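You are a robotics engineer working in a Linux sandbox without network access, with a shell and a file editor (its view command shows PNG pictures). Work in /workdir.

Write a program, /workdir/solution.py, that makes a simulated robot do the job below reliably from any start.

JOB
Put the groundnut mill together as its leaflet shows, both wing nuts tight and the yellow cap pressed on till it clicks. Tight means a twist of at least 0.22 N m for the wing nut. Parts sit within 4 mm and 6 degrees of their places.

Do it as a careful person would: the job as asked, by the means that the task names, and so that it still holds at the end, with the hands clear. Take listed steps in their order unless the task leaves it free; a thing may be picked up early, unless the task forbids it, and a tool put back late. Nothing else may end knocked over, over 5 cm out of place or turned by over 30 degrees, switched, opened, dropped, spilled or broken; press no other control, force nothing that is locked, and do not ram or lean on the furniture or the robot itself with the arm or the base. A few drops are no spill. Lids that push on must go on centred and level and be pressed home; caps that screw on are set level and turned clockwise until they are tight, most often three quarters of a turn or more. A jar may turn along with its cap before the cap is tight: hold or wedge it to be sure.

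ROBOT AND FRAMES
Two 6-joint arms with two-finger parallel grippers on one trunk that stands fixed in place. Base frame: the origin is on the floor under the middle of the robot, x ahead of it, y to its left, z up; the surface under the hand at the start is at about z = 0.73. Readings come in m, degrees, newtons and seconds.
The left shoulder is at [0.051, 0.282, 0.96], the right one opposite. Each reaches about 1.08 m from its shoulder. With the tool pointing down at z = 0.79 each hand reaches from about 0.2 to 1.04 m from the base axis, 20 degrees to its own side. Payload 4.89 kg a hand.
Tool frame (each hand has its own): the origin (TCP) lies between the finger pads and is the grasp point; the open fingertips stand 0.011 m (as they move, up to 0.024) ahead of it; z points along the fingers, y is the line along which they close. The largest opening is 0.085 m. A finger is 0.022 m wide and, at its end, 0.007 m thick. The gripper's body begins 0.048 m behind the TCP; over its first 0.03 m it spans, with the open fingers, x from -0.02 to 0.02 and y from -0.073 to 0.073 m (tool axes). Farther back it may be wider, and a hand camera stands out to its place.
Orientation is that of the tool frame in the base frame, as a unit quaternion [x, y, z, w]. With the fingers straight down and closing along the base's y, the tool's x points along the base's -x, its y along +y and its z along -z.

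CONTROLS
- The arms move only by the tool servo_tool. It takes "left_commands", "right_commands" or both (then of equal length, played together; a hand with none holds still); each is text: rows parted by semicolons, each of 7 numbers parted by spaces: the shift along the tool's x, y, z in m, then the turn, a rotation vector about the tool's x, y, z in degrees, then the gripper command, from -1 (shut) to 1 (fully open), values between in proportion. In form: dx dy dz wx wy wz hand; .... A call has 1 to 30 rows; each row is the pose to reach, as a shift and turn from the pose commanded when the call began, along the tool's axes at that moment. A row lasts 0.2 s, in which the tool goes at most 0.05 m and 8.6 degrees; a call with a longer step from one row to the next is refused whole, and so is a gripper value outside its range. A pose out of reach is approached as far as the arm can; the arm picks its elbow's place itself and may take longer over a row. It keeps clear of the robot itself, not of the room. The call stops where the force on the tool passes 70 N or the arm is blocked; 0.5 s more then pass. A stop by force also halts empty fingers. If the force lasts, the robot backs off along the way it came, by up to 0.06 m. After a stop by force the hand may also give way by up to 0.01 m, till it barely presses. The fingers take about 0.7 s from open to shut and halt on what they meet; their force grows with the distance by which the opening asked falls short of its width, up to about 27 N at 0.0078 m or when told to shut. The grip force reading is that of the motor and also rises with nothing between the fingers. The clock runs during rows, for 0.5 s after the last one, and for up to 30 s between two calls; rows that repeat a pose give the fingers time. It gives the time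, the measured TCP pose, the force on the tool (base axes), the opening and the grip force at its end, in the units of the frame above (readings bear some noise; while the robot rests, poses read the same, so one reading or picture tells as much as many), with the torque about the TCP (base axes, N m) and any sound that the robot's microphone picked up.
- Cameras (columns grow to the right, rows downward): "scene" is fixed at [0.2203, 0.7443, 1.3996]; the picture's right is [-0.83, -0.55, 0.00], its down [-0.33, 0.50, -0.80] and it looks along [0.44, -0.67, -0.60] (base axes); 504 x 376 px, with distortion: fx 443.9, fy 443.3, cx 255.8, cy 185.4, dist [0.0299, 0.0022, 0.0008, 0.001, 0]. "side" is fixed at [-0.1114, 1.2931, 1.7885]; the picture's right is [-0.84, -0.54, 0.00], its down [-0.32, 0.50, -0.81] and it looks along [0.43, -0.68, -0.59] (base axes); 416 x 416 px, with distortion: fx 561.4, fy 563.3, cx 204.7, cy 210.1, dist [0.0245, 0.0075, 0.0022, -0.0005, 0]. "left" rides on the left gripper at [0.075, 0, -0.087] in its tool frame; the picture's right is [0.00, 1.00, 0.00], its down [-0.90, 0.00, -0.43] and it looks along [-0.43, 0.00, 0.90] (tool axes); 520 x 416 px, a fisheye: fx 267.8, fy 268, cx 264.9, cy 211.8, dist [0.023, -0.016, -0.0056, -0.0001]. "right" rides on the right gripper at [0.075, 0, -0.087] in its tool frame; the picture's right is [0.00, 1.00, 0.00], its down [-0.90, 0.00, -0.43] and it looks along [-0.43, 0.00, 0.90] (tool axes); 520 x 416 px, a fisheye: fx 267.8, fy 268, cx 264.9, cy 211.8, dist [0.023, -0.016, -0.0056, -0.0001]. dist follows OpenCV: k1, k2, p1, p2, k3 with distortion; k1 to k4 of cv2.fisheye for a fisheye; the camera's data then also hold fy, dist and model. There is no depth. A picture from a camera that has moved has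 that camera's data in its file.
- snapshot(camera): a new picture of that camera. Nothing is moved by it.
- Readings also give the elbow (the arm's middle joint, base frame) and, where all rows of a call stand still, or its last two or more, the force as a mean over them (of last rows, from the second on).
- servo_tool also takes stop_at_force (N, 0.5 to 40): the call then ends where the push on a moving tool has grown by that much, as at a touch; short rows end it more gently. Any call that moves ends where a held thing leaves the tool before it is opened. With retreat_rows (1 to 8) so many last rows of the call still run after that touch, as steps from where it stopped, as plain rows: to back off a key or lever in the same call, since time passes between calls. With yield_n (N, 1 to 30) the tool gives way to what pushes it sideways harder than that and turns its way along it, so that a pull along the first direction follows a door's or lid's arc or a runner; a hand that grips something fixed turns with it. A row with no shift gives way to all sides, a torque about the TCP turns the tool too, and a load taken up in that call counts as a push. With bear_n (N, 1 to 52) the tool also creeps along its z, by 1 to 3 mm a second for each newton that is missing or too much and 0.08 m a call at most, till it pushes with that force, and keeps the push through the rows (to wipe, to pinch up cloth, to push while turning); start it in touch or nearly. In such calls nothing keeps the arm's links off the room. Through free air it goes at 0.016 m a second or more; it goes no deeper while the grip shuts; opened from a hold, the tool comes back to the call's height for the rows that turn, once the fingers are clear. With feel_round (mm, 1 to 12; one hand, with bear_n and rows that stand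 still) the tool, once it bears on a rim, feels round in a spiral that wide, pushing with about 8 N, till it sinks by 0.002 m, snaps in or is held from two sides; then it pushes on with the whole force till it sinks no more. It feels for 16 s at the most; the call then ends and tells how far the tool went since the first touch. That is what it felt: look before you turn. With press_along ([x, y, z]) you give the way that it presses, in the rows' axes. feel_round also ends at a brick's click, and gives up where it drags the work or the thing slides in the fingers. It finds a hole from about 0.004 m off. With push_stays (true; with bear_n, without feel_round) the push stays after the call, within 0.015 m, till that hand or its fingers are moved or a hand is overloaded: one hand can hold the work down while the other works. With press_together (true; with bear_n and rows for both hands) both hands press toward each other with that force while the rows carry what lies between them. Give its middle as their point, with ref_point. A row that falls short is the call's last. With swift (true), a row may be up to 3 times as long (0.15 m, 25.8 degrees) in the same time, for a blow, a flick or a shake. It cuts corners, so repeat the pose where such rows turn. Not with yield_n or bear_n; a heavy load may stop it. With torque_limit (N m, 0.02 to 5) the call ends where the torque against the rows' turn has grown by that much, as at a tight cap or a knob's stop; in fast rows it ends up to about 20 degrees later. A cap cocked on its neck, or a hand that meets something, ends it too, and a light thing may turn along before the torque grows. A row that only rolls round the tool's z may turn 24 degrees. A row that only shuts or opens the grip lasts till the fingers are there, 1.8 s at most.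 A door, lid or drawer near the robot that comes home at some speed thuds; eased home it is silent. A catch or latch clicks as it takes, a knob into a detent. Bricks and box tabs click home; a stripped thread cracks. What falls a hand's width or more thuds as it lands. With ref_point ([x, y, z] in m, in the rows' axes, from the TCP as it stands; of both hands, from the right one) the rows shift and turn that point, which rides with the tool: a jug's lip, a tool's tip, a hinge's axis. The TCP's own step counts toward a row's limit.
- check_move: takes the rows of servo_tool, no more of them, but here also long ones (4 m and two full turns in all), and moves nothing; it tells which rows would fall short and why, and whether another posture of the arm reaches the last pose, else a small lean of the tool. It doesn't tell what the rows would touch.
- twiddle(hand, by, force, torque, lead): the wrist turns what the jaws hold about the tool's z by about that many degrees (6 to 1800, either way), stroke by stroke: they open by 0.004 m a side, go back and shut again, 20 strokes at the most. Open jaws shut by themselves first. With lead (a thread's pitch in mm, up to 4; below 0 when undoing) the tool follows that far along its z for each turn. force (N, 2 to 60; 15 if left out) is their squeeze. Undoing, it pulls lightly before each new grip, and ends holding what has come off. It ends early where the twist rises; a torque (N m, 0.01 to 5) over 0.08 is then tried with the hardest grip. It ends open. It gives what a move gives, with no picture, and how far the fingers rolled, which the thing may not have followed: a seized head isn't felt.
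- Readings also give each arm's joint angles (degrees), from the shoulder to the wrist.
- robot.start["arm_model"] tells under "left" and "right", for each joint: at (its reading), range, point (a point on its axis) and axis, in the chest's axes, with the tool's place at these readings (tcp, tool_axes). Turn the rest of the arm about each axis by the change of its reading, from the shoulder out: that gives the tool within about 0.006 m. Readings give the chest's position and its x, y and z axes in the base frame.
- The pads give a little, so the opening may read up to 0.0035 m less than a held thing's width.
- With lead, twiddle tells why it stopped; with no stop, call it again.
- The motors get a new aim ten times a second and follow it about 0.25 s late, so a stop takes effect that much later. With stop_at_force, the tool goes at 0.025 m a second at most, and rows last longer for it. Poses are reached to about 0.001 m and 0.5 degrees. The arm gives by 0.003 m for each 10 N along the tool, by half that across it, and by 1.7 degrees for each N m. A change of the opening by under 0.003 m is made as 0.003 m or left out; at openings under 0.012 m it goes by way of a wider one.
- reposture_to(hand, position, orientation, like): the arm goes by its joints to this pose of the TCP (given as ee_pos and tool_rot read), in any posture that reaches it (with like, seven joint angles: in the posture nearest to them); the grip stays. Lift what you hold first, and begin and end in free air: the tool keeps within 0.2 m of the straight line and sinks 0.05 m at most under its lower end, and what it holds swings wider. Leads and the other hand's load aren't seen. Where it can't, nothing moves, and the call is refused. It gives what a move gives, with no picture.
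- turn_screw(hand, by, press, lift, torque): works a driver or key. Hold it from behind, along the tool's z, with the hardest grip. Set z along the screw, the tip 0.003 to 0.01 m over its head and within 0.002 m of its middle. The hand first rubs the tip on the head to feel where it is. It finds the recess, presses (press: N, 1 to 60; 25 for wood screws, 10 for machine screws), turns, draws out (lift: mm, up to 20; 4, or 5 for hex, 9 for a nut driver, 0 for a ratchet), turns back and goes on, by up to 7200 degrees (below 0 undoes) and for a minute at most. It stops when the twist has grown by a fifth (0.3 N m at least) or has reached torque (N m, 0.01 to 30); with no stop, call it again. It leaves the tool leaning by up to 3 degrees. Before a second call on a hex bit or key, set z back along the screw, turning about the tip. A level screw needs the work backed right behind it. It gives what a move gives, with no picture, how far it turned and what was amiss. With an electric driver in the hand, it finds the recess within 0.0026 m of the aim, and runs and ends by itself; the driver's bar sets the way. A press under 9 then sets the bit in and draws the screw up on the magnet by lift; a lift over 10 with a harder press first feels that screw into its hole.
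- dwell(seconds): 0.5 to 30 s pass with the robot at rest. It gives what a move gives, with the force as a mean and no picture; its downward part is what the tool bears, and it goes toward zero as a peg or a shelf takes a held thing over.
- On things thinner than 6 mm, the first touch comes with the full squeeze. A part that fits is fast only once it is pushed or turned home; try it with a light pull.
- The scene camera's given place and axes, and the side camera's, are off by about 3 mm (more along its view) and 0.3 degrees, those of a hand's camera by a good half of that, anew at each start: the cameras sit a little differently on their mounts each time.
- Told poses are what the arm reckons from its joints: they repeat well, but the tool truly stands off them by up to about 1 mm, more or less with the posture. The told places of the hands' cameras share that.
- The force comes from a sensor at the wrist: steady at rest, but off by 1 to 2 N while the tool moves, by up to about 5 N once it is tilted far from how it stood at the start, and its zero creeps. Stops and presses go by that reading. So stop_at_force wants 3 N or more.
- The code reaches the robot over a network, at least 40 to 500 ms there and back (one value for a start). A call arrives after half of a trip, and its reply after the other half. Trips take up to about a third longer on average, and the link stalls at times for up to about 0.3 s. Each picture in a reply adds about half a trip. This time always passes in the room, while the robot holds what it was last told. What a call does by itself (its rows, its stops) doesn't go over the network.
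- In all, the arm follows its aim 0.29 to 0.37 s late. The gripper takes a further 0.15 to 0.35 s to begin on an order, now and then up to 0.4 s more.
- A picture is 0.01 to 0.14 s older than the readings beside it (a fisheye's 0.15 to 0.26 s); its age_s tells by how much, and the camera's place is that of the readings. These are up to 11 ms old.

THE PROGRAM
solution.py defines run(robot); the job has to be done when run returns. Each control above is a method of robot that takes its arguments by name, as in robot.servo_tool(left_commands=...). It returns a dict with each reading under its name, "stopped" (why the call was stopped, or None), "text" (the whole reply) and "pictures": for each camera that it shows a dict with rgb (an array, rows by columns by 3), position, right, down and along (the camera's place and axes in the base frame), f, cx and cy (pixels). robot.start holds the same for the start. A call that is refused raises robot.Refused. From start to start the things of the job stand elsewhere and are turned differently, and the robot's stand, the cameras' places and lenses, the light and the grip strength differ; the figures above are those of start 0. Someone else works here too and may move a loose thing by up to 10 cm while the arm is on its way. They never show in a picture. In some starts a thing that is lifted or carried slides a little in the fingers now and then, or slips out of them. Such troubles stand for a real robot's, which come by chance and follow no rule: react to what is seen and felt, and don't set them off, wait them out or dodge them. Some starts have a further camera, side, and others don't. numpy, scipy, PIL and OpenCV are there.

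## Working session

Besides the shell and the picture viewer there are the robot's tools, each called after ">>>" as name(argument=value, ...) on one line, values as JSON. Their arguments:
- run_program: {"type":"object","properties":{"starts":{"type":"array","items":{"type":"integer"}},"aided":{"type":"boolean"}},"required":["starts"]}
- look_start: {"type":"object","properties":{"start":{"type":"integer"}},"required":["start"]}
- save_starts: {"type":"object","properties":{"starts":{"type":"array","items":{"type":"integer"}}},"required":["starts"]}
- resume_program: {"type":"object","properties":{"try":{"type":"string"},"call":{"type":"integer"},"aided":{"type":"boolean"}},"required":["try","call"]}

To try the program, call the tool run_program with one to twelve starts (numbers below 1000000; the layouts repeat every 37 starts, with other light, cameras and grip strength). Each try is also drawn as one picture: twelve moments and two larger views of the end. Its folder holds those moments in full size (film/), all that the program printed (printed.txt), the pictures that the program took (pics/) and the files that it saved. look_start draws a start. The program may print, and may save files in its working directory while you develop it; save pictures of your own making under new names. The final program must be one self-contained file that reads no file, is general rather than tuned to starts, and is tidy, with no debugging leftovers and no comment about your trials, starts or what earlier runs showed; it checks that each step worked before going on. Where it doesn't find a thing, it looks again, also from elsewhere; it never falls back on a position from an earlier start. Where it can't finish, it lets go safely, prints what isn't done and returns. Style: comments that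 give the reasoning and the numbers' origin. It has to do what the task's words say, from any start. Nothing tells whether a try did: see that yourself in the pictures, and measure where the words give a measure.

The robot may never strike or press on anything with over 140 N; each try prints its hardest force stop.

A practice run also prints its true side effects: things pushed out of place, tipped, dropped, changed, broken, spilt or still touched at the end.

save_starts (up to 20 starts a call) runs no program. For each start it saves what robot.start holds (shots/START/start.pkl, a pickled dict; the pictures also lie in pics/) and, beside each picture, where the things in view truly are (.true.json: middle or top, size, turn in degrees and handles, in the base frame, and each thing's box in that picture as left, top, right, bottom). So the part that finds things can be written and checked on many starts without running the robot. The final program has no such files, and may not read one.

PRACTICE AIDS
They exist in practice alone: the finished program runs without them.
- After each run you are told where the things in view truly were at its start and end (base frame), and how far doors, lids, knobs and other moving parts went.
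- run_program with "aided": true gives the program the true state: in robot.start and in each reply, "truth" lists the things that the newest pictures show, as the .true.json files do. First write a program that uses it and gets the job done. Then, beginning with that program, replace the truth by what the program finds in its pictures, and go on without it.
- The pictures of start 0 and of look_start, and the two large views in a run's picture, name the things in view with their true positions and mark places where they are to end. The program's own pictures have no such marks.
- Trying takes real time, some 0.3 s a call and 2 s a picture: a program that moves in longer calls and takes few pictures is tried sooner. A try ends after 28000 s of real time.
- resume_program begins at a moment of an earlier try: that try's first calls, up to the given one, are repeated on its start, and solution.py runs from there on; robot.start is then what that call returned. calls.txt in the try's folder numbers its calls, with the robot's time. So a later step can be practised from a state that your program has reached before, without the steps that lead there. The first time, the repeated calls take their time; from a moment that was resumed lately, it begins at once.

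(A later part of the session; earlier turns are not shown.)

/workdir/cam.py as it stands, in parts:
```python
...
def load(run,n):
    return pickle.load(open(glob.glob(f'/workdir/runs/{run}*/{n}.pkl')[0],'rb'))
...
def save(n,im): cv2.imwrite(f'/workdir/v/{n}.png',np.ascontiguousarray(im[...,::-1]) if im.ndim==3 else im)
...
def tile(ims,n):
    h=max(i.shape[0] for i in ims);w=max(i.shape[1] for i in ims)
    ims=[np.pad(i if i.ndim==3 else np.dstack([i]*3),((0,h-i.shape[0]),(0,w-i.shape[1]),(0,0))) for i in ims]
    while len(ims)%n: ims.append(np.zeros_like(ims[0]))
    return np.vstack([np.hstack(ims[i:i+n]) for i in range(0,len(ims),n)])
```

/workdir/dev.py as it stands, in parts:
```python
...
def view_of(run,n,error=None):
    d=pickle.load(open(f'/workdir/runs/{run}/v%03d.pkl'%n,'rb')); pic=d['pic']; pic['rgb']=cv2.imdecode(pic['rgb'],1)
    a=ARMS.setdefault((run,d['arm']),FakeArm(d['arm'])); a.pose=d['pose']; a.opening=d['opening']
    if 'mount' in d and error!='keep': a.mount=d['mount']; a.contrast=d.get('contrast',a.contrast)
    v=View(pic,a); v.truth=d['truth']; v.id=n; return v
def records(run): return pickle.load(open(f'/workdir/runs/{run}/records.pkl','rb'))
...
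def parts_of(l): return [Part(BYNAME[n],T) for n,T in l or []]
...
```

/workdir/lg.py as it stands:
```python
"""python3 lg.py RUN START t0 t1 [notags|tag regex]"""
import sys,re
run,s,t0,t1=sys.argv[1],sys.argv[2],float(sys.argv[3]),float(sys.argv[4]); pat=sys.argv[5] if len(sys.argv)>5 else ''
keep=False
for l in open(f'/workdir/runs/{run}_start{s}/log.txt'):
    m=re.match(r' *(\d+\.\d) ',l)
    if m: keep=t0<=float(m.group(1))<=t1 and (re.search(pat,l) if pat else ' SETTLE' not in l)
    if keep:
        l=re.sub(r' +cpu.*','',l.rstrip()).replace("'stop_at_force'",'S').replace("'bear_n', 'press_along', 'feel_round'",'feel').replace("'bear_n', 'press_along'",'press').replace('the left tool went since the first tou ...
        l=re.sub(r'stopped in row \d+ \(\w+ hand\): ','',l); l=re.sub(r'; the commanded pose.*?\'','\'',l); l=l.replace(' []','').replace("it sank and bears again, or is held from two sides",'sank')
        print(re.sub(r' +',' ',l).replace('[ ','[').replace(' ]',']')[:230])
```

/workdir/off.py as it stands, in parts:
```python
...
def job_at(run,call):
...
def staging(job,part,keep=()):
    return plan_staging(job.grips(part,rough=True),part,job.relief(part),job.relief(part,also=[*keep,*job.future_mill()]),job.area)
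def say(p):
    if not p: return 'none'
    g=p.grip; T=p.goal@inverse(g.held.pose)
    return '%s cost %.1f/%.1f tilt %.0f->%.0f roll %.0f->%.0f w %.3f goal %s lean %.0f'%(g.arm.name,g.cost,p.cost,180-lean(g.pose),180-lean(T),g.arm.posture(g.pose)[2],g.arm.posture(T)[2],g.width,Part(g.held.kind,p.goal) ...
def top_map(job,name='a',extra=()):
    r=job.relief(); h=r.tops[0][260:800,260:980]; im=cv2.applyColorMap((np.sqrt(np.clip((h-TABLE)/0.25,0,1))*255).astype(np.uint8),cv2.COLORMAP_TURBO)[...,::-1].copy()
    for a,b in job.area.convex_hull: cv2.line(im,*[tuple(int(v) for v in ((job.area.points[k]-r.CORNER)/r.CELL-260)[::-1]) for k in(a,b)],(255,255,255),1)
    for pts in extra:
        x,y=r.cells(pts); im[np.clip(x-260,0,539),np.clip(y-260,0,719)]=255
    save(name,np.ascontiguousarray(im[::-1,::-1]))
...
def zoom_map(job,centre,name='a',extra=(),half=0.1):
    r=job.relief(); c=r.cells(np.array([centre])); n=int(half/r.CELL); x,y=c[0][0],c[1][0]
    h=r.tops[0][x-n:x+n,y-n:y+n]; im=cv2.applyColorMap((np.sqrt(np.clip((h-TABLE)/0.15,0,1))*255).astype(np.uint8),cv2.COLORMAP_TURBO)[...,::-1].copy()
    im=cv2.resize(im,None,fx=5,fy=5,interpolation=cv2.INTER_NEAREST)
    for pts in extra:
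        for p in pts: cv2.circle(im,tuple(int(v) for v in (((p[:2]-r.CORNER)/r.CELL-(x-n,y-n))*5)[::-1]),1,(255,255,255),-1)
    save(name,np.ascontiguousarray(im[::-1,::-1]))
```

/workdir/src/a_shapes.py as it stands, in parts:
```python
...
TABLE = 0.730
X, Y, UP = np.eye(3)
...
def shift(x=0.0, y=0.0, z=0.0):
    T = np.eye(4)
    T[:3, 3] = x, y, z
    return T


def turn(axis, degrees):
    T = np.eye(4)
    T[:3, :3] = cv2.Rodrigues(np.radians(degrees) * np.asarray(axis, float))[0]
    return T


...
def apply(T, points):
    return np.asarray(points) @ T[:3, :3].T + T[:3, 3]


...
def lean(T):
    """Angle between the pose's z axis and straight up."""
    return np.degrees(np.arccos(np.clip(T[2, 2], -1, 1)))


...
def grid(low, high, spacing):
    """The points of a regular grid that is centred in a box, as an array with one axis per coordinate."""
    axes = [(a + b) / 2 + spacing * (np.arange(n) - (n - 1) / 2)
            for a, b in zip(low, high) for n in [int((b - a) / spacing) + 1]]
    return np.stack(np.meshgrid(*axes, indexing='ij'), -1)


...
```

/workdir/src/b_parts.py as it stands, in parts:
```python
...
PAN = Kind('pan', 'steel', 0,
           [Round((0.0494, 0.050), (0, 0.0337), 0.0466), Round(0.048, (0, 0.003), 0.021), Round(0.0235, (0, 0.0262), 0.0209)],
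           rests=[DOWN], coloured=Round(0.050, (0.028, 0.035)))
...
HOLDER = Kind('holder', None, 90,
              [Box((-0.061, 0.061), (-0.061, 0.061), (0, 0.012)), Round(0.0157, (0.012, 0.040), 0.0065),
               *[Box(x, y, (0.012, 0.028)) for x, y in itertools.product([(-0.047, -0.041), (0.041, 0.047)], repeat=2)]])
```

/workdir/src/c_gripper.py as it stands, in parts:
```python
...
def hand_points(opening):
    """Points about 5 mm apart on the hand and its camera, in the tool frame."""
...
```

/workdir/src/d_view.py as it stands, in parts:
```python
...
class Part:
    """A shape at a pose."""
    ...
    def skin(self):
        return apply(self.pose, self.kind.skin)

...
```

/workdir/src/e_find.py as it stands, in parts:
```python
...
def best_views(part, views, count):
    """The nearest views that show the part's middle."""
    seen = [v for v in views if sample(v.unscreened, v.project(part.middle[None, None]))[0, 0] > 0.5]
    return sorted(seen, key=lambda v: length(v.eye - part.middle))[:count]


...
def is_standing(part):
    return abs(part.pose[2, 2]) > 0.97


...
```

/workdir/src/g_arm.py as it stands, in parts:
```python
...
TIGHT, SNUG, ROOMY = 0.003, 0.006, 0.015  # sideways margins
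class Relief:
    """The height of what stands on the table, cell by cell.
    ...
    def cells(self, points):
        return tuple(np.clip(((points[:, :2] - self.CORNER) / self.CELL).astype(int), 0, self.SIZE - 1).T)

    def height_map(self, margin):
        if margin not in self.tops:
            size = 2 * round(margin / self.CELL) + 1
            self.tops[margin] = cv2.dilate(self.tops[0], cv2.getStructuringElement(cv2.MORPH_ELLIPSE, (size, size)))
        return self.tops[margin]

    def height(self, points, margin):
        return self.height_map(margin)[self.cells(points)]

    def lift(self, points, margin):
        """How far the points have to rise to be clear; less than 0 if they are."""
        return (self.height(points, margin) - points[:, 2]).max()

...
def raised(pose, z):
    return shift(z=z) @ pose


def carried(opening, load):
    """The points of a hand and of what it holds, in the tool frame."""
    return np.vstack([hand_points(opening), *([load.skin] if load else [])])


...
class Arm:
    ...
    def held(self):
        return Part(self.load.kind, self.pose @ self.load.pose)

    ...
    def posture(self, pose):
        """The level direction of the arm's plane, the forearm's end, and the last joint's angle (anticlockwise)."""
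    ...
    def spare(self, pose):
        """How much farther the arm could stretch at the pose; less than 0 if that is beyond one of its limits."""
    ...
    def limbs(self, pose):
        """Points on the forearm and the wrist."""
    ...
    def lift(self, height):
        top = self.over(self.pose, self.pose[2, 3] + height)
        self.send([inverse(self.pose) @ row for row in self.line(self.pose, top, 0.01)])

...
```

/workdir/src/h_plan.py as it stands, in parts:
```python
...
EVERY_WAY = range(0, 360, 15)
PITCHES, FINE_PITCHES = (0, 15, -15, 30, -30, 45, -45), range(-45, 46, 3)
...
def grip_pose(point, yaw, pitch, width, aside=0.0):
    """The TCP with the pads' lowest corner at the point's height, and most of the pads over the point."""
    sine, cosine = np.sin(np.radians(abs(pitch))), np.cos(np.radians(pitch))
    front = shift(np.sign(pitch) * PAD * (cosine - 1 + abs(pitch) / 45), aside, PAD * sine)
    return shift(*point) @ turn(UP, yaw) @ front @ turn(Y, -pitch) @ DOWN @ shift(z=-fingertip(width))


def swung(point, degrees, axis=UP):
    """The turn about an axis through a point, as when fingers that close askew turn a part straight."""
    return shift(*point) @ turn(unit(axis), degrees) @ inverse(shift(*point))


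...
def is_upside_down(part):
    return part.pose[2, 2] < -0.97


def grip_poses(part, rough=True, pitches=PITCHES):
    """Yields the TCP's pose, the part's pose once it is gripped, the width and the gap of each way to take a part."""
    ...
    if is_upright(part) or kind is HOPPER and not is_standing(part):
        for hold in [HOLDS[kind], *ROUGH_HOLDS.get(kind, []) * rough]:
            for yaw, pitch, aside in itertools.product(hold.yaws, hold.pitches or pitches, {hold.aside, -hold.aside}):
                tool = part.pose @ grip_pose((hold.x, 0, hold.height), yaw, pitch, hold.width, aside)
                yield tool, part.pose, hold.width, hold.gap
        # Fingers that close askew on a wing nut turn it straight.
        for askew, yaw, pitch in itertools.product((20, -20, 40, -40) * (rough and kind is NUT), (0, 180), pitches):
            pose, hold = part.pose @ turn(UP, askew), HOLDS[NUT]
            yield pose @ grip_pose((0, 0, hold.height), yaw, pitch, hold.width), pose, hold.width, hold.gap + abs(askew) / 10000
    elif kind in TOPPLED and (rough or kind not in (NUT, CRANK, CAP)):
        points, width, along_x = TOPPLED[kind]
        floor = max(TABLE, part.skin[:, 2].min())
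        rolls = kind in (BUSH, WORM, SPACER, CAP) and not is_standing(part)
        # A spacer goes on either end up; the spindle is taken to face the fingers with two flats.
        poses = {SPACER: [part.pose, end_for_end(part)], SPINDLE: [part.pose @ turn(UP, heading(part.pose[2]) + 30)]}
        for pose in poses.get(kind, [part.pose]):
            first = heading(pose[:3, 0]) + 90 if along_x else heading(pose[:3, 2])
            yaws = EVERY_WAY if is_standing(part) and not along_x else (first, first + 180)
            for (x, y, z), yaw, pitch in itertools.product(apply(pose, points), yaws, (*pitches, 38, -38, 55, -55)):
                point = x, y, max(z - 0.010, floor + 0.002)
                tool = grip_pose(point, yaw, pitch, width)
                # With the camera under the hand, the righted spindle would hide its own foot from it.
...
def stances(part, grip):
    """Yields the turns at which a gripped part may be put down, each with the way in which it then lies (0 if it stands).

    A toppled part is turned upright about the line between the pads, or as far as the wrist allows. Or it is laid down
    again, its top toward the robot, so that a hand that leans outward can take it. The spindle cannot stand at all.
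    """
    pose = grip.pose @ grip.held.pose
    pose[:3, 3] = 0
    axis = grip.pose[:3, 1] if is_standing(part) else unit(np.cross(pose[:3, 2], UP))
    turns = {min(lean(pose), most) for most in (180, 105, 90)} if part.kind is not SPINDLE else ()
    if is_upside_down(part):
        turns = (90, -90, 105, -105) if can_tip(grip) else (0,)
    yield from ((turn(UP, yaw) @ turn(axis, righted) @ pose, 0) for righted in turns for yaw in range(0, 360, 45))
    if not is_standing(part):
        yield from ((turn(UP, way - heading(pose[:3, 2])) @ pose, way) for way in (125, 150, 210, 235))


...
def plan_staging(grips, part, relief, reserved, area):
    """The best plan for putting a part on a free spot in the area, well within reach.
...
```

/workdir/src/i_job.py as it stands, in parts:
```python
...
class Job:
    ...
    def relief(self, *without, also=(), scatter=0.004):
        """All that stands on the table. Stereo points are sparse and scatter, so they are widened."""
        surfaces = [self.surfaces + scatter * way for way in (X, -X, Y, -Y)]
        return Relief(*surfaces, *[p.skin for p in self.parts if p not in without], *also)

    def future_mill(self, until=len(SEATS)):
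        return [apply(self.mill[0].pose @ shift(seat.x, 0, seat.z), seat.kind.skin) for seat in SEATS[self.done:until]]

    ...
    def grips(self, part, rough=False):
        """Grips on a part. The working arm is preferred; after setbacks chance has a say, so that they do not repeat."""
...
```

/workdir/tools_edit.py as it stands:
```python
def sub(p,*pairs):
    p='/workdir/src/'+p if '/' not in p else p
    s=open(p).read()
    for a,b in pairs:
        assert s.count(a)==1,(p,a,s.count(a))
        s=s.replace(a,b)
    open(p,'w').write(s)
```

>>> run_program(starts=[500,501,502,503,504,505,506,507], aided=false)

```text
start 500: the program ran to its end; ended at 2150 s after 953 calls; force stops 0; side effects: none; picture: runs/066_start500/film.png
truly, at the start (base frame, m): mill base middle [0.758, 0.133, 0.823], turned -97.0 degrees; paste pan middle [0.825, 0.319, 0.747], turned -12.0 degrees; spindle bush middle [0.877, 0.053, 0.748], turned -151.0 degrees; mill spindle middle [0.806, -0.144, 0.843], turned -86.0 degrees; grinding burr middle [0.554, 0.326, 0.737], turned -9.0 degrees; feed worm middle [0.813, -0.016, 0.75], turned -35.0 degrees; post spacer middle [0.518, 0.027, 0.762], turned -74.0 degrees; post spacer middle [0.902, -0.188, 0.762], turned 151.0 degrees; post spacer middle [0.725, -0.158, 0.762], turned 90.0 degrees; post spacer middle [0.653, -0.216, 0.762], turned 27.0 degrees; grinding plate middle [0.625, 0.082, 0.736], turned -94.0 degrees; mill hopper middle [0.656, 0.302, 0.76], turned -79.0 degrees; mill bridge middle [0.533, 0.137, 0.736], turned 86.0 degrees; mill crank middle [0.663, -0.076, 0.759], turned -67.0 degrees; wing nut middle [0.551, -0.058, 0.739], turned 5.0 degrees; wing nut middle [0.571, -0.113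, 0.739], turned 171.0 degrees
truly, at the end (base frame, m): mill base middle [0.759, 0.134, 0.823], turned -97.0 degrees; paste pan middle [0.759, 0.134, 0.761], turned -19.0 degrees; spindle bush middle [0.759, 0.134, 0.767], turned -177.0 degrees; mill spindle middle [0.759, 0.134, 0.852], turned -96.0 degrees; grinding burr middle [0.759, 0.134, 0.799], turned -35.0 degrees; feed worm middle [0.759, 0.134, 0.826], turned -30.0 degrees; post spacer middle [0.751, 0.066, 0.776], turned -78.0 degrees; post spacer middle [0.767, 0.201, 0.853], turned -175.0 degrees; post spacer middle [0.767, 0.202, 0.776], turned 130.0 degrees; post spacer middle [0.751, 0.067, 0.853], turned 20.0 degrees; grinding plate middle [0.759, 0.134, 0.814], turned -97.0 degrees; mill hopper middle [0.759, 0.134, 0.841], turned -88.0 degrees; mill bridge middle [0.759, 0.134, 0.891], turned 83.0 degrees; mill crank middle [0.755, 0.091, 0.952], turned -96.0 degrees; wing nut middle [0.767, 0.202, 0.906], turned 7.0 degrees; wing nut middle [0.75, 0.067, 0.906], turned 161.0 degrees
Trying again: the bush slipped out of the fingers.
Trying again: the bush slipped out of the fingers.
Trying again: the bush does not go in.
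Trying again: the bush is not where it was.
The mill is together.

start 501: the program ran to its end; ended at 2069 s after 817 calls; force stops 0; side effects: none; picture: runs/066_start501/film.png
truly, at the start (base frame, m): mill base middle [0.855, 0.052, 0.823], turned -97.0 degrees; paste pan middle [0.943, 0.249, 0.747], turned 94.0 degrees; spindle bush middle [0.84, 0.213, 0.748], turned -125.0 degrees; mill spindle middle [0.883, -0.134, 0.843], turned -95.0 degrees; grinding burr middle [0.621, 0.214, 0.737], turned 121.0 degrees; feed worm middle [0.747, -0.047, 0.75], turned -58.0 degrees; post spacer middle [0.706, 0.087, 0.774], turned 126.0 degrees; post spacer middle [0.895, -0.09, 0.774], turned -27.0 degrees; post spacer middle [1.007, 0.023, 0.762], turned 54.0 degrees; post spacer middle [0.754, -0.099, 0.762], turned 2.0 degrees; grinding plate middle [0.732, 0.075, 0.736], turned -88.0 degrees; mill hopper middle [0.743, 0.337, 0.76], turned 12.0 degrees; mill bridge middle [0.638, 0.024, 0.736], turned 72.0 degrees; mill crank middle [0.705, -0.122, 0.759], turned -90.0 degrees; wing nut middle [0.636, -0.154, 0.739], turned 179.0 degrees; wing nut middle [0.758, -0.154, 0.739], turned -2.0 degrees
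truly, at the end (base frame, m): mill base middle [0.855, 0.052, 0.823], turned -97.0 degrees; paste pan middle [0.855, 0.053, 0.761], turned 90.0 degrees; spindle bush middle [0.855, 0.052, 0.767], turned -131.0 degrees; mill spindle middle [0.855, 0.052, 0.852], turned -97.0 degrees; grinding burr middle [0.855, 0.053, 0.799], turned 81.0 degrees; feed worm middle [0.855, 0.052, 0.826], turned -39.0 degrees; post spacer middle [0.847, -0.016, 0.776], turned 103.0 degrees; post spacer middle [0.847, -0.015, 0.853], turned -19.0 degrees; post spacer middle [0.863, 0.12, 0.853], turned 12.0 degrees; post spacer middle [0.863, 0.12, 0.776], turned 16.0 degrees; grinding plate middle [0.855, 0.052, 0.814], turned -97.0 degrees; mill hopper middle [0.855, 0.052, 0.841], turned -10.0 degrees; mill bridge middle [0.855, 0.052, 0.891], turned 83.0 degrees; mill crank middle [0.849, 0.01, 0.952], turned -97.0 degrees; wing nut middle [0.847, -0.015, 0.906], turned 161.0 degrees; wing nut middle [0.863, 0.12, 0.906], turned -21.0 degrees
Trying again: the burr is not where it was.
Trying again: the crank slipped out of the fingers.
Trying again: the crank slipped out of the fingers.
The mill is together.

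start 502: the program ran to its end; ended at 927 s after 444 calls; force stops 0; side effects: none; picture: runs/066_start502/film.png
truly, at the start (base frame, m): mill base middle [0.804, 0.101, 0.823], turned -94.0 degrees; paste pan middle [1.004, 0.301, 0.747], turned -93.0 degrees; spindle bush middle [0.959, 0.131, 0.748], turned 75.0 degrees; mill spindle middle [0.861, -0.115, 0.843], turned -76.0 degrees; grinding burr middle [0.611, 0.321, 0.737], turned -156.0 degrees; feed worm middle [0.88, 0.366, 0.75], turned 1.0 degrees; post spacer middle [0.914, 0.216, 0.762], turned -148.0 degrees; post spacer middle [0.846, -0.212, 0.762], turned 32.0 degrees; post spacer middle [0.946, 0.023, 0.762], turned -101.0 degrees; post spacer middle [0.674, -0.003, 0.762], turned 114.0 degrees; grinding plate middle [0.679, 0.089, 0.736], turned -90.0 degrees; mill hopper middle [0.766, 0.27, 0.76], turned -73.0 degrees; mill bridge middle [0.609, 0.062, 0.736], turned -90.0 degrees; mill crank middle [0.668, -0.167, 0.759], turned -109.0 degrees; wing nut middle [0.626, 0.222, 0.739], turned -27.0 degrees; wing nut middle [0.659, -0.056, 0.739], turned 39.0 degrees
truly, at the end (base frame, m): mill base middle [0.804, 0.101, 0.823], turned -94.0 degrees; paste pan middle [1.09, 0.303, 0.747], turned -95.0 degrees; spindle bush middle [0.804, 0.101, 0.767], turned 71.0 degrees; mill spindle middle [0.861, -0.115, 0.843], turned -76.0 degrees; grinding burr middle [0.611, 0.321, 0.737], turned -156.0 degrees; feed worm middle [0.88, 0.366, 0.75], turned 1.0 degrees; post spacer middle [0.914, 0.216, 0.762], turned -148.0 degrees; post spacer middle [0.846, -0.212, 0.762], turned 32.0 degrees; post spacer middle [0.946, 0.023, 0.762], turned -101.0 degrees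; post spacer middle [0.674, -0.003, 0.762], turned 114.0 degrees; grinding plate middle [0.679, 0.089, 0.736], turned -90.0 degrees; mill hopper middle [0.766, 0.27, 0.76], turned -73.0 degrees; mill bridge middle [0.609, 0.062, 0.736], turned -90.0 degrees; mill crank middle [0.668, -0.167, 0.759], turned -109.0 degrees; wing nut middle [0.626, 0.222, 0.739], turned -27.0 degrees; wing nut middle [0.659, -0.056, 0.739], turned 39.0 degrees
Trying again: the pan is not where it was.
Trying again: the pan cannot be taken.
Trying again: the pan cannot be taken.
Trying again: the pan cannot be taken.
Trying again: there is no way to put the pan in.
Trying again: the pan cannot be taken.
Trying again: the pan cannot be taken.
Trying again: the pan is not to be seen.
Not done: the pan is not to be seen. Still to finish: pan, spindle, burr, worm, spacer, spacer, plate, hopper, spacer, spacer, bridge, wing nut, wing nut, crank, cap

start 503: the program ran to its end; ended at 1449 s after 606 calls; force stops 0; side effects: none; picture: runs/066_start503/film.png
truly, at the start (base frame, m): mill base middle [0.758, 0.067, 0.823], turned 89.0 degrees; paste pan middle [0.776, 0.351, 0.747], turned 93.0 degrees; spindle bush middle [0.84, 0.243, 0.748], turned 70.0 degrees; mill spindle middle [0.801, -0.119, 0.843], turned -94.0 degrees; grinding burr middle [0.529, 0.332, 0.737], turned -8.0 degrees; feed worm middle [0.586, 0.166, 0.75], turned -14.0 degrees; post spacer middle [0.725, -0.133, 0.762], turned -83.0 degrees; post spacer middle [0.506, -0.048, 0.762], turned 6.0 degrees; post spacer middle [0.604, -0.213, 0.762], turned 148.0 degrees; post spacer middle [0.721, -0.211, 0.762], turned -80.0 degrees; grinding plate middle [0.602, 0.044, 0.736],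 turned -79.0 degrees; mill hopper middle [0.65, 0.303, 0.76], turned 107.0 degrees; mill bridge middle [0.474, 0.201, 0.736], turned 84.0 degrees; mill crank middle [0.588, -0.119, 0.759], turned -96.0 degrees; wing nut middle [0.53, -0.146, 0.739], turned -100.0 degrees; wing nut middle [0.85, 0.025, 0.739], turned 118.0 degrees
truly, at the end (base frame, m): mill base middle [0.757, 0.067, 0.823], turned 89.0 degrees; paste pan middle [0.757, 0.067, 0.761], turned 78.0 degrees; spindle bush middle [0.757, 0.068, 0.767], turned 54.0 degrees; mill spindle middle [0.757, 0.067, 0.852], turned -91.0 degrees; grinding burr middle [0.757, 0.068, 0.799], turned -30.0 degrees; feed worm middle [0.757, 0.067, 0.826], turned -30.0 degrees; post spacer middle [0.756, -0.001, 0.853], turned -68.0 degrees; post spacer middle [0.758, 0.135, 0.776], turned 23.0 degrees; post spacer middle [0.756, 0.0, 0.776], turned 149.0 degrees; post spacer middle [0.758, 0.135, 0.853], turned -50.0 degrees; grinding plate middle [0.758, 0.067, 0.814], turned -91.0 degrees; mill hopper middle [0.758, 0.067, 0.841], turned 91.0 degrees; mill bridge middle [0.757, 0.068, 0.891], turned 89.0 degrees; mill crank middle [0.756, 0.024, 0.952], turned -91.0 degrees; wing nut middle [0.756, -0.001, 0.906], turned -118.0 degrees; wing nut middle [0.758, 0.135, 0.906], turned 135.0 degrees
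The mill is together.

start 504: the program ran to its end; ended at 1923 s after 737 calls; force stops 0; side effects: none; picture: runs/066_start504/film.png
truly, at the start (base frame, m): mill base middle [0.807, 0.18, 0.823], turned -90.0 degrees; paste pan middle [0.906, 0.414, 0.747], turned -13.0 degrees; spindle bush middle [0.904, 0.309, 0.748], turned 74.0 degrees; mill spindle middle [0.838, -0.031, 0.843], turned -94.0 degrees; grinding burr middle [0.58, 0.381, 0.737], turned -123.0 degrees; feed worm middle [0.722, 0.534, 0.75], turned 96.0 degrees; post spacer middle [0.625, 0.287, 0.762], turned 50.0 degrees; post spacer middle [0.957, -0.108, 0.762], turned -134.0 degrees; post spacer middle [0.661, 0.032, 0.762], turned 168.0 degrees; post spacer middle [0.941, 0.154, 0.762], turned 53.0 degrees; grinding plate middle [0.667, 0.235, 0.736], turned -92.0 degrees; mill hopper middle [0.735, 0.414, 0.76], turned -33.0 degrees; mill bridge middle [0.6, 0.175, 0.736], turned -90.0 degrees; mill crank middle [0.684, -0.056, 0.759], turned 171.0 degrees; wing nut middle [0.915, 0.235, 0.739], turned -31.0 degrees; wing nut middle [0.856, 0.065, 0.739], turned -171.0 degrees
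truly, at the end (base frame, m): mill base middle [0.807, 0.18, 0.823], turned -90.0 degrees; paste pan middle [0.807, 0.18, 0.761], turned -28.0 degrees; spindle bush middle [0.807, 0.18, 0.767], turned 58.0 degrees; mill spindle middle [0.808, 0.18, 0.852], turned -90.0 degrees; grinding burr middle [0.807, 0.18, 0.799], turned -150.0 degrees; feed worm middle [0.808, 0.18, 0.826], turned 90.0 degrees; post spacer middle [0.807, 0.112, 0.776], turned 27.0 degrees; post spacer middle [0.808, 0.248, 0.853], turned -107.0 degrees; post spacer middle [0.808, 0.248, 0.776], turned -160.0 degrees; post spacer middle [0.807, 0.113, 0.853], turned 53.0 degrees; grinding plate middle [0.808, 0.18, 0.814], turned -90.0 degrees; mill hopper middle [0.807, 0.18, 0.841], turned -51.0 degrees; mill bridge middle [0.808, 0.18, 0.891], turned -90.0 degrees; mill crank middle [0.808, 0.136, 0.952], turned -90.0 degrees; wing nut middle [0.807, 0.112, 0.906], turned -111.0 degrees; wing nut middle [0.807, 0.248, 0.906], turned 179.0 degrees
Trying again: the spindle slipped out of the fingers.
Trying again: the wing nut slipped out of the fingers.
The mill is together.

start 505: the program ran to its end; ended at 1470 s after 597 calls; force stops 0; side effects: none; picture: runs/066_start505/film.png
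truly, at the start (base frame, m): mill base middle [0.742, 0.065, 0.823], turned -86.0 degrees; paste pan middle [0.804, 0.248, 0.747], turned -150.0 degrees; spindle bush middle [0.477, 0.378, 0.748], turned 99.0 degrees; mill spindle middle [0.744, -0.123, 0.843], turned -90.0 degrees; grinding burr middle [0.519, 0.285, 0.737], turned -60.0 degrees; feed worm middle [0.624, 0.226, 0.75], turned -139.0 degrees; post spacer middle [0.668, 0.224, 0.762], turned 172.0 degrees; post spacer middle [0.71, -0.065, 0.774], turned 82.0 degrees; post spacer middle [0.627, 0.017, 0.774], turned 98.0 degrees; post spacer middle [0.596, -0.192, 0.762], turned 39.0 degrees; grinding plate middle [0.619, 0.085, 0.736], turned -87.0 degrees; mill hopper middle [0.652, 0.337, 0.76], turned -90.0 degrees; mill bridge middle [0.535, 0.056, 0.736], turned -99.0 degrees; mill crank middle [0.524, -0.118, 0.759], turned -60.0 degrees; wing nut middle [0.859, 0.053, 0.739], turned -76.0 degrees; wing nut middle [0.906, -0.159, 0.739], turned 149.0 degrees
truly, at the end (base frame, m): mill base middle [0.742, 0.064, 0.823], turned -86.0 degrees; paste pan middle [0.742, 0.064, 0.761], turned -161.0 degrees; spindle bush middle [0.742, 0.064, 0.767], turned 71.0 degrees; mill spindle middle [0.742, 0.064, 0.852], turned -86.0 degrees; grinding burr middle [0.742, 0.064, 0.799], turned -89.0 degrees; feed worm middle [0.741, 0.064, 0.826], turned -148.0 degrees; post spacer middle [0.738, 0.132, 0.853], turned 161.0 degrees; post spacer middle [0.746, -0.004, 0.853], turned 86.0 degrees; post spacer middle [0.746, -0.003, 0.776], turned 119.0 degrees; post spacer middle [0.737, 0.133, 0.776], turned 66.0 degrees; grinding plate middle [0.742, 0.064, 0.814], turned -86.0 degrees; mill hopper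 middle [0.742, 0.065, 0.841], turned -115.0 degrees; mill bridge middle [0.742, 0.065, 0.891], turned -87.0 degrees; mill crank middle [0.744, 0.02, 0.952], turned -86.0 degrees; wing nut middle [0.746, -0.003, 0.906], turned -111.0 degrees; wing nut middle [0.737, 0.132, 0.906], turned 124.0 degrees
The mill is together.

start 506: the program ran to its end; ended at 1567 s after 702 calls; force stops 0; side effects: none; picture: runs/066_start506/film.png
truly, at the start (base frame, m): mill base middle [0.817, 0.064, 0.823], turned -87.0 degrees; paste pan middle [0.879, 0.336, 0.747], turned -82.0 degrees; spindle bush middle [0.714, 0.204, 0.748], turned -77.0 degrees; mill spindle middle [0.838, -0.122, 0.843], turned -75.0 degrees; grinding burr middle [0.89, 0.214, 0.737], turned -164.0 degrees; feed worm middle [0.662, 0.206, 0.75], turned 94.0 degrees; post spacer middle [0.654, -0.034, 0.762], turned -110.0 degrees; post spacer middle [0.973, -0.077, 0.762], turned -78.0 degrees; post spacer middle [0.727, 0.144, 0.739], turned 128.0 degrees; post spacer middle [0.972, 0.061, 0.762], turned 165.0 degrees; grinding plate middle [0.682, 0.079, 0.736], turned -84.0 degrees; mill hopper middle [0.653, 0.306, 0.76], turned 146.0 degrees; mill bridge middle [0.597, 0.085, 0.736], turned -86.0 degrees; mill crank middle [0.712, -0.108, 0.759], turned -91.0 degrees; wing nut middle [0.921, 0.104, 0.739], turned 56.0 degrees; wing nut middle [0.582, -0.06, 0.739], turned -176.0 degrees
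truly, at the end (base frame, m): mill base middle [0.816, 0.064, 0.823], turned -87.0 degrees; paste pan middle [0.816, 0.065, 0.761], turned -96.0 degrees; spindle bush middle [0.816, 0.064, 0.767], turned -89.0 degrees; mill spindle middle [0.816, 0.064, 0.852], turned -27.0 degrees; grinding burr middle [0.816, 0.064, 0.799], turned -151.0 degrees; feed worm middle [0.816, 0.064, 0.826], turned 94.0 degrees; post spacer middle [0.813, 0.132, 0.776], turned -83.0 degrees; post spacer middle [0.813, 0.132, 0.853], turned -59.0 degrees; post spacer middle [0.82, -0.004, 0.776], turned -114.0 degrees; post spacer middle [0.82, -0.004, 0.853], turned 148.0 degrees; grinding plate middle [0.817, 0.064, 0.814], turned -87.0 degrees; mill hopper middle [0.816, 0.064, 0.841], turned 133.0 degrees; mill bridge middle [0.816, 0.064, 0.891], turned -87.0 degrees; mill crank middle [0.818, 0.021, 0.952], turned -87.0 degrees; wing nut middle [0.813, 0.132, 0.906], turned 17.0 degrees; wing nut middle [0.82, -0.004, 0.906], turned 154.0 degrees
Trying again: the wing nut slipped out of the fingers.
The mill is together.

start 507: the program ran to its end; ended at 1739 s after 745 calls; force stops 0; side effects: none; picture: runs/066_start507/film.png
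truly, at the start (base frame, m): mill base middle [0.847, 0.09, 0.823], turned -87.0 degrees; paste pan middle [0.909, 0.277, 0.747], turned 32.0 degrees; spindle bush middle [0.955, 0.116, 0.748], turned 52.0 degrees; mill spindle middle [0.864, -0.081, 0.843], turned -87.0 degrees; grinding burr middle [0.631, 0.341, 0.737], turned 23.0 degrees; feed worm middle [0.575, 0.477, 0.75], turned 151.0 degrees; post spacer middle [0.73, 0.211, 0.762], turned 127.0 degrees; post spacer middle [0.644, 0.069, 0.762], turned 115.0 degrees; post spacer middle [0.716, -0.164, 0.762], turned -65.0 degrees; post spacer middle [0.766, -0.105, 0.762], turned -158.0 degrees; grinding plate middle [0.698, 0.161, 0.736], turned -79.0 degrees; mill hopper middle [0.746, 0.311, 0.76], turned -90.0 degrees; mill bridge middle [0.583, 0.147, 0.736], turned 94.0 degrees; mill crank middle [0.593, -0.175, 0.759], turned 142.0 degrees; wing nut middle [0.687, -0.006, 0.739], turned 148.0 degrees; wing nut middle [0.996, -0.116, 0.739], turned 163.0 degrees
truly, at the end (base frame, m): mill base middle [0.847, 0.09, 0.823], turned -88.0 degrees; paste pan middle [0.847, 0.09, 0.761], turned 19.0 degrees; spindle bush middle [0.847, 0.09, 0.767], turned 61.0 degrees; mill spindle middle [0.847, 0.09, 0.852], turned -87.0 degrees; grinding burr middle [0.847, 0.09, 0.798], turned -27.0 degrees; feed worm middle [0.847, 0.09, 0.826], turned 93.0 degrees; post spacer middle [0.849, 0.022, 0.776], turned 128.0 degrees; post spacer middle [0.85, 0.021, 0.853], turned 119.0 degrees; post spacer middle [0.844, 0.158, 0.853], turned -48.0 degrees; post spacer middle [0.844, 0.158, 0.776], turned -150.0 degrees; grinding plate middle [0.847, 0.089, 0.814], turned -87.0 degrees; mill hopper middle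 [0.847, 0.09, 0.841], turned -120.0 degrees; mill bridge middle [0.847, 0.089, 0.891], turned 92.0 degrees; mill crank middle [0.845, 0.133, 0.952], turned 93.0 degrees; wing nut middle [0.85, 0.022, 0.906], turned 118.0 degrees; wing nut middle [0.844, 0.157, 0.906], turned 163.0 degrees
Trying again: the burr is not where it was.
Trying again: the burr slipped out of the fingers.
The mill is together.
```

```bash
cd /workdir; python3 lg.py 066 502 0 1000 'RETRY|TOPPLED|REFIT|PLAN|STEP|  pan' | cut -c1-170 | head -30; cat > t_c.py <<'E'
from off import *
run='066_start502'
S=pickle.load(open(f'/workdir/runs/{run}/states.pkl','rb')); print([(k,v['step']) for k,v in S.items()])
call=[k for k,v in S.items() if v['step']=='advance' and any(p[2]=='pan' and p[3][0,3]>1.05 for p in v['job']['loose'])][0]
job=job_at(run,call); p=[p for p in job.loose if p.kind is PAN][0]; print(call,p.middle)
rel=job.relief(p); own=Relief(p.skin); A=job.arms[0]
rows=[]
for pose,pp,w,g in grip_poses(p):
    pts=apply(pose,hand_points(round(w+2*g,3)))
    rows.append((round(180-lean(pose)),A.spare(pose),rel.lift(pts,TIGHT),own.lift(pts,TIGHT/2)))
rows=np.array(rows)
for t in np.unique(rows[:,0]):
    r=rows[rows[:,0]==t]; print(t,r[r[:,1].argmax()])
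zoom_map(job,p.middle,half=0.15)
E
python3 t_c.py
```

```text
 0.0 STEP 0 survey 0 bush
 97.4 STEP 54 advance 0 bush
 97.4 PLAN bush [0.959 0.1304 0.7477] left cost 1.7/3.7 tilt 15->15 roll -37->-38 rise 0.000 goal [0.8036 0.1004 0.749]
 146.5 PLAN bush [0.959 0.1304 0.7477] left cost 1.0/3.0 tilt 15->15 roll -37->-38 rise 0.000 goal [0.8036 0.1003 0.749]
 155.7 REFIT bush [0.9596 0.1307 0.7477] sup 0.52 moved [0.7 0.3 0.] rot [0. 0. 0.] [27]
 190.4 REFIT bush [0.8041 0.1005 0.7667] sup 0.58 moved [0.5 0.1 0.] rot [0. 0. 0.] [29, 30]
 190.4 STEP 80 advance 1 pan
 190.4 PLAN pan [1.0046 0.3005 0.7469] left cost 1.1/3.1 tilt 15->15 roll -16->-38 rise 0.000 goal [0.8036 0.1004 0.744]
 199.2 REFIT pan [0.9992 0.2992 0.7469] sup 0.05 moved [-5.4 -1.3 0.] rot [0. 0. 0.] [31]
 199.2 RETRY why the pan is not where it was
 199.2 STEP 83 recover 1 pan
 294.1 STEP 135 advance 1 pan
 294.1 RETRY why the pan cannot be taken
 294.1 STEP 135 recover 1 pan
 396.6 STEP 186 advance 1 pan
 396.6 RETRY why the pan cannot be taken
 396.6 STEP 186 recover 1 pan
 497.6 STEP 237 advance 1 pan
 497.6 RETRY why the pan cannot be taken
 497.6 STEP 237 recover 1 pan
 598.0 STEP 288 advance 1 pan
 598.0 RETRY why there is no way to put the pan in
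 598.0 STEP 288 recover 1 pan
 697.6 STEP 339 advance 1 pan
 697.6 RETRY why the pan cannot be taken
 697.6 STEP 339 recover 1 pan
 798.5 STEP 391 advance 1 pan
 798.5 RETRY why the pan cannot be taken
 798.5 STEP 391 recover 1 pan
 904.1 STEP 442 advance 1 pan
[(0, 'survey'), (54, 'advance'), (80, 'advance'), (83, 'recover'), (135, 'recover'), (186, 'recover'), (237, 'recover'), (288, 'recover'), (339, 'recover'), (391, 'recover'), (442, 'advance')]Traceback (most recent call last):
  File "/workdir/t_c.py", line 4, in <module>
    call=[k for k,v in S.items() if v['step']=='advance' and any(p[2]=='pan' and p[3][0,3]>1.05 for p in v['job']['loose'])][0]
         ~~~~~~~~~~~~~~~~~~~~~~~~~~~~~~~~~~~~~~~~~~~~~~~~~~~~~~~~~~~~~~~~~~~~~~~~~~~~~~~~~~~~~~~~~~~~~~~~~~~~~~~~~~~~~~~~~~~^^^
IndexError: list index out of range
```

```bash
cd /workdir; cat > t_c.py <<'E'
from off import *
run='066_start502'
R=records(run); F=[r for r in R if r['tag']=='found']
for f in F: print(f['t'],[Part(PAN,T).middle for n,T in f['loose'] if n=='pan'])
job=job_at(run,135); job.loose=[p for p in parts_of(F[1]['loose']) if p.kind is not HOLDER]
p=[p for p in job.loose if p.kind is PAN][0]; print(p.middle)
rel=job.relief(p); own=Relief(p.skin); A=job.arms[0]
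rows=[]
for pose,pp,w,g in grip_poses(p):
    pts=apply(pose,hand_points(round(w+2*g,3)))
    rows.append((round(180-lean(pose)),A.spare(pose),rel.lift(pts,TIGHT),own.lift(pts,TIGHT/2)))
rows=np.array(rows)
for t in np.unique(rows[:,0]):
    r=rows[rows[:,0]==t]; print(t,r[r[:,1].argmax()])
sv=[r for r in R if r['tag']=='survey'][1]; V=[view_of(run,n) for n in sv['views']][::2]
save('a',tile([v.rgb.astype(np.uint8)[::-1,::-1] for v in best_views(p,V,2)],2))
E
python3 t_c.py
```

```text
97.4 [array([1.0046, 0.3005, 0.7469])]
294.1 [array([1.0915, 0.3024, 0.7469])]
396.6 [array([1.0907, 0.3027, 0.7469])]
497.6 [array([1.0893, 0.3016, 0.7469])]
598.0 [array([1.0913, 0.3026, 0.7469])]
697.6 [array([1.0913, 0.3026, 0.7469])]
798.5 [array([1.0914, 0.3022, 0.7469])]
904.1 []
[1.0915 0.3024 0.7469]
0.0 [ 0.     -0.0148 -0.0171 -0.0168]
15.0 [15.     -0.0147 -0.017  -0.0167]
30.0 [30.     -0.0014 -0.0168 -0.0071]
45.0 [45.      0.0249 -0.0165 -0.0003]
```

View /workdir/v/a.png

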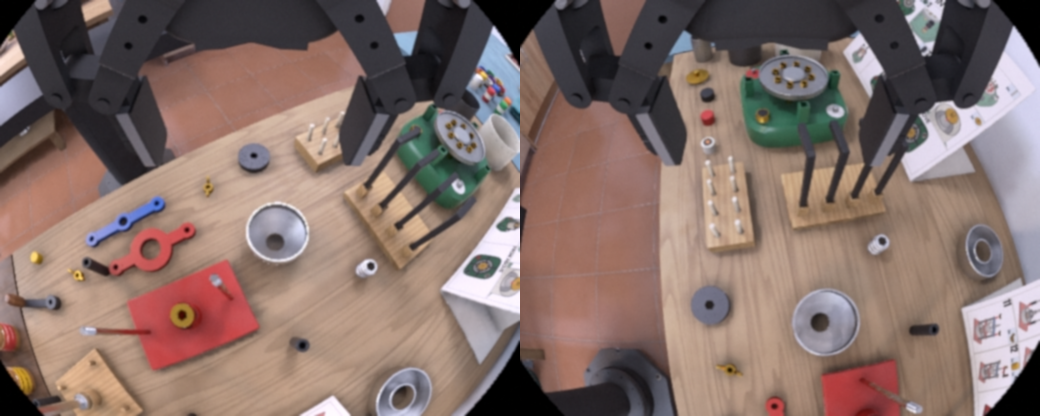

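```bash
cd /workdir; cat > t_c.py <<'E'
from off import *
run='066_start502'
R=records(run); F=[r for r in R if r['tag']=='found']
job=job_at(run,135); job.loose=[p for p in parts_of(F[1]['loose']) if p.kind is not HOLDER]
p=[p for p in job.loose if p.kind is PAN][0]; print(p.middle)
rel=job.relief(p); own=Relief(p.skin); A=job.arms[0]
for pose,pp,w,g in grip_poses(p,pitches=FINE_PITCHES):
    if A.spare(pose)<0.004: continue
    pts=apply(pose,hand_points(round(w+2*g,3)))
    hover=np.clip(own.lift(pts, ROOMY) + 0.02, 0.035, 0.07); high=raised(pose, max(hover, rel.lift(pts, ROOMY) + 0.012))
    L=A.limbs(pose); k=(rel.height(L,SNUG)-L[:,2]).argmax()
    print(round(180-lean(pose)),round(A.posture(pose)[2]),'spare %.3f high %.3f'%(A.spare(pose),A.spare(high)),'rel %.3f own %.4f limbs %.3f'%(rel.lift(pts,TIGHT),own.lift(pts,TIGHT/2),rel.lift(L,SNUG)),L[k])
G=job.grips(p,rough=True); print(len(G),[round(g.cost,1) for g in G][:10]); print(say(staging(job,p)))
E
python3 t_c.py | tail -32
```

```text
[1.0915 0.3024 0.7469]
36 -1 spare 0.007 high 0.009 rel -0.017 own -0.0096 limbs 0.056 [0.865  0.4699 0.842 ]
39 -1 spare 0.013 high 0.016 rel -0.011 own -0.0088 limbs 0.072 [0.8658 0.4701 0.8258]
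42 -1 spare 0.019 high 0.022 rel -0.004 own -0.0044 limbs 0.090 [0.8674 0.4703 0.8083]
45 -1 spare 0.024 high 0.027 rel 0.000 own -0.0036 limbs 0.106 [0.8584 0.4703 0.7946]
42 13 spare 0.008 high 0.011 rel -0.002 own -0.0044 limbs 0.081 [0.8622 0.4532 0.8189]
45 12 spare 0.012 high 0.015 rel 0.005 own -0.0036 limbs 0.095 [0.866  0.4505 0.8017]
45 152 spare 0.016 high 0.019 rel -0.016 own -0.0061 limbs 0.092 [0.8603 0.4702 0.8083]
42 151 spare 0.011 high 0.014 rel -0.017 own -0.0078 limbs 0.075 [0.8588 0.453  0.8255]
39 150 spare 0.006 high 0.008 rel -0.017 own -0.0052 limbs 0.062 [0.8923 0.4511 0.8317]
45 166 spare 0.025 high 0.028 rel -0.016 own -0.0003 limbs 0.104 [0.8576 0.455  0.7966]
42 166 spare 0.020 high 0.023 rel -0.017 own -0.0010 limbs 0.087 [0.8668 0.4527 0.8103]
39 165 spare 0.014 high 0.017 rel -0.017 own -0.0016 limbs 0.070 [0.8639 0.4728 0.8278]
36 165 spare 0.008 high 0.009 rel -0.017 own -0.0063 limbs 0.054 [0.8634 0.4697 0.8441]
45 -168 spare 0.012 high 0.015 rel 0.005 own -0.0036 limbs 0.095 [0.866  0.4505 0.8017]
42 -167 spare 0.008 high 0.011 rel -0.002 own -0.0044 limbs 0.081 [0.8622 0.4532 0.8189]
39 -30 spare 0.006 high 0.008 rel -0.017 own -0.0052 limbs 0.062 [0.8923 0.4511 0.8317]
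42 -29 spare 0.011 high 0.014 rel -0.017 own -0.0078 limbs 0.075 [0.8588 0.453  0.8255]
45 -28 spare 0.016 high 0.019 rel -0.016 own -0.0061 limbs 0.092 [0.8603 0.4702 0.8083]
36 -15 spare 0.008 high 0.009 rel -0.017 own -0.0063 limbs 0.054 [0.8634 0.4697 0.8441]
39 -15 spare 0.014 high 0.017 rel -0.017 own -0.0016 limbs 0.070 [0.8639 0.4728 0.8278]
42 -14 spare 0.020 high 0.023 rel -0.017 own -0.0010 limbs 0.087 [0.8668 0.4527 0.8103]
45 -14 spare 0.025 high 0.028 rel -0.016 own -0.0003 limbs 0.104 [0.8576 0.455  0.7966]
0 []
none
```

```bash
cd /workdir; cat > e1.py <<'E'
from tools_edit import sub
sub('h_plan.py',
 ("""hold.gap + abs(askew) / 10000
""","""hold.gap + abs(askew) / 10000
        # A far pan is reached best at its near wall; the leaning pads then tip it up.
        for yaw, tilt, way in itertools.product(EVERY_WAY if rough and kind is PAN else (), (15, 20, 25), (1, -1)):
            pose = part.pose @ turn(UP, yaw) @ swung((0, 0.048 * way, 0.027), tilt * way, -X)
            yield pose @ grip_pose((0, 0, 0.022), 0, 0, 0.0034, 0.048 * way), pose, 0.0034, 0.008
"""),
 ("axis = grip.pose[:3, 1] if is_standing(part) else","axis = grip.pose[:3, 1] if is_upside_down(part) else"))
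E
python3 e1.py; sed -i 's/if A.spare(pose)<0.004: continue/if A.spare(pose)<0.0 or w>0.01: continue/' t_c.py; python3 t_c.py | tail -22
```

```text
[1.0915 0.3024 0.7469]
20 56 spare 0.001 high -0.001 rel -0.017 own -0.0095 limbs -0.014 [0.9074 0.4526 0.9081]
25 56 spare 0.017 high 0.017 rel -0.015 own -0.0098 limbs 0.006 [0.8579 0.459  0.8946]
20 73 spare 0.011 high 0.009 rel 0.002 own -0.0095 limbs -0.007 [0.8907 0.4565 0.9011]
25 73 spare 0.029 high 0.028 rel 0.003 own -0.0055 limbs 0.017 [0.864  0.4727 0.8814]
20 89 spare 0.011 high 0.010 rel 0.002 own -0.0095 limbs -0.005 [0.8905 0.4585 0.8995]
25 89 spare 0.029 high 0.028 rel 0.003 own -0.0055 limbs 0.019 [0.8648 0.4701 0.8795]
20 105 spare 0.001 high 0.000 rel 0.001 own -0.0095 limbs -0.009 [0.9061 0.4486 0.9031]
25 105 spare 0.018 high 0.017 rel 0.002 own -0.0055 limbs 0.012 [0.8581 0.456  0.889 ]
20 -124 spare 0.001 high -0.001 rel -0.017 own -0.0095 limbs -0.014 [0.9074 0.4526 0.9081]
25 -124 spare 0.017 high 0.017 rel -0.015 own -0.0098 limbs 0.006 [0.8579 0.459  0.8946]
20 -107 spare 0.011 high 0.009 rel 0.002 own -0.0095 limbs -0.007 [0.8907 0.4565 0.9011]
25 -107 spare 0.029 high 0.028 rel 0.003 own -0.0055 limbs 0.017 [0.864  0.4727 0.8814]
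20 -91 spare 0.011 high 0.010 rel 0.002 own -0.0095 limbs -0.005 [0.8905 0.4585 0.8995]
25 -91 spare 0.029 high 0.028 rel 0.003 own -0.0055 limbs 0.019 [0.8648 0.4701 0.8795]
20 -75 spare 0.001 high 0.000 rel 0.001 own -0.0095 limbs -0.009 [0.9061 0.4486 0.9031]
25 -75 spare 0.018 high 0.017 rel 0.002 own -0.0055 limbs 0.012 [0.8581 0.456  0.889 ]
6 [np.float64(7.0), np.float64(7.3), np.float64(7.1), np.float64(7.3), np.float64(6.9), np.float64(7.1)]
none
```

```bash
cd /workdir; cat >> t_c.py <<'E'
g=G[0]; h=Part(PAN,g.pose@g.held.pose); print('held',h.middle,h.skin[:,2].min(),g.pose[:3,2],g.hover)
import off
def fww(plans,relief,above):
    print(len(plans))
    for plan in sorted(plans,key=lambda p:p.cost)[:3]:
        g=plan.grip; print(say(plan))
        body=carried(g.width,g.held); pose=g.pose
        for k in range(3):
            b=relief.lift(apply(pose,body),ROOMY); l=relief.lift(g.arm.limbs(pose),ROOMY); print('  need',b,l,g.arm.spare(raised(pose,0.012+max(b,l))))
            pose=shift(x=-0.025)@pose
plan_staging.__globals__['first_with_a_way']=fww
staging(job,p)
E
python3 t_c.py | tail -14
```

```text
20 105 spare 0.001 high 0.000 rel 0.001 own -0.0095 limbs -0.009 [0.9061 0.4486 0.9031]
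25 105 spare 0.018 high 0.017 rel 0.002 own -0.0055 limbs 0.012 [0.8581 0.456  0.889 ]
20 -124 spare 0.001 high -0.001 rel -0.017 own -0.0095 limbs -0.014 [0.9074 0.4526 0.9081]
25 -124 spare 0.017 high 0.017 rel -0.015 own -0.0098 limbs 0.006 [0.8579 0.459  0.8946]
20 -107 spare 0.011 high 0.009 rel 0.002 own -0.0095 limbs -0.007 [0.8907 0.4565 0.9011]
25 -107 spare 0.029 high 0.028 rel 0.003 own -0.0055 limbs 0.017 [0.864  0.4727 0.8814]
20 -91 spare 0.011 high 0.010 rel 0.002 own -0.0095 limbs -0.005 [0.8905 0.4585 0.8995]
25 -91 spare 0.029 high 0.028 rel 0.003 own -0.0055 limbs 0.019 [0.8648 0.4701 0.8795]
20 -75 spare 0.001 high 0.000 rel 0.001 own -0.0095 limbs -0.009 [0.9061 0.4486 0.9031]
25 -75 spare 0.018 high 0.017 rel 0.002 own -0.0055 limbs 0.012 [0.8581 0.456  0.889 ]
6 [np.float64(7.0), np.float64(7.3), np.float64(7.1), np.float64(7.3), np.float64(6.9), np.float64(7.1)]
none
held [1.0921 0.3022 0.7639] 0.7311494710381218 [ 0.3304 -0.0885 -0.9397] 0.03705458043768904
0
```

```bash
cd /workdir; cat >> t_c.py <<'E'
res=job.relief(p,also=job.future_mill())
free=res.CELL*ndimage.distance_transform_edt(res.height_map(TIGHT)<TABLE+0.001)
spots=grid((0.45,-0.3,TABLE),(1.0,0.55,TABLE),0.015).reshape(-1,3); ins=job.area.find_simplex(spots[:,:2])>=0
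room=free[res.cells(spots)]
for k in np.argsort(-room*ins)[:12]: print(spots[k],room[k])
top_map(job)
E
python3 t_c.py | tail -12
```

```text
[0.935 0.305 0.73 ] 0.06683000822983638
[0.935 0.29  0.73 ] 0.06512488003827724
[0.905 0.29  0.73 ] 0.0631605098142819
[0.92 0.29 0.73] 0.06301785461280002
[0.875 0.29  0.73 ] 0.06179198977213794
[0.89 0.29 0.73] 0.06179198977213794
[ 0.74  -0.175  0.73 ] 0.06091182151274086
[0.875 0.275 0.73 ] 0.05867282164682384
[0.92  0.305 0.73 ] 0.05741297762701392
[0.95  0.275 0.73 ] 0.0564845111512882
[0.935 0.32  0.73 ] 0.056464590674156136
[0.92  0.095 0.73 ] 0.05582338219778519
```

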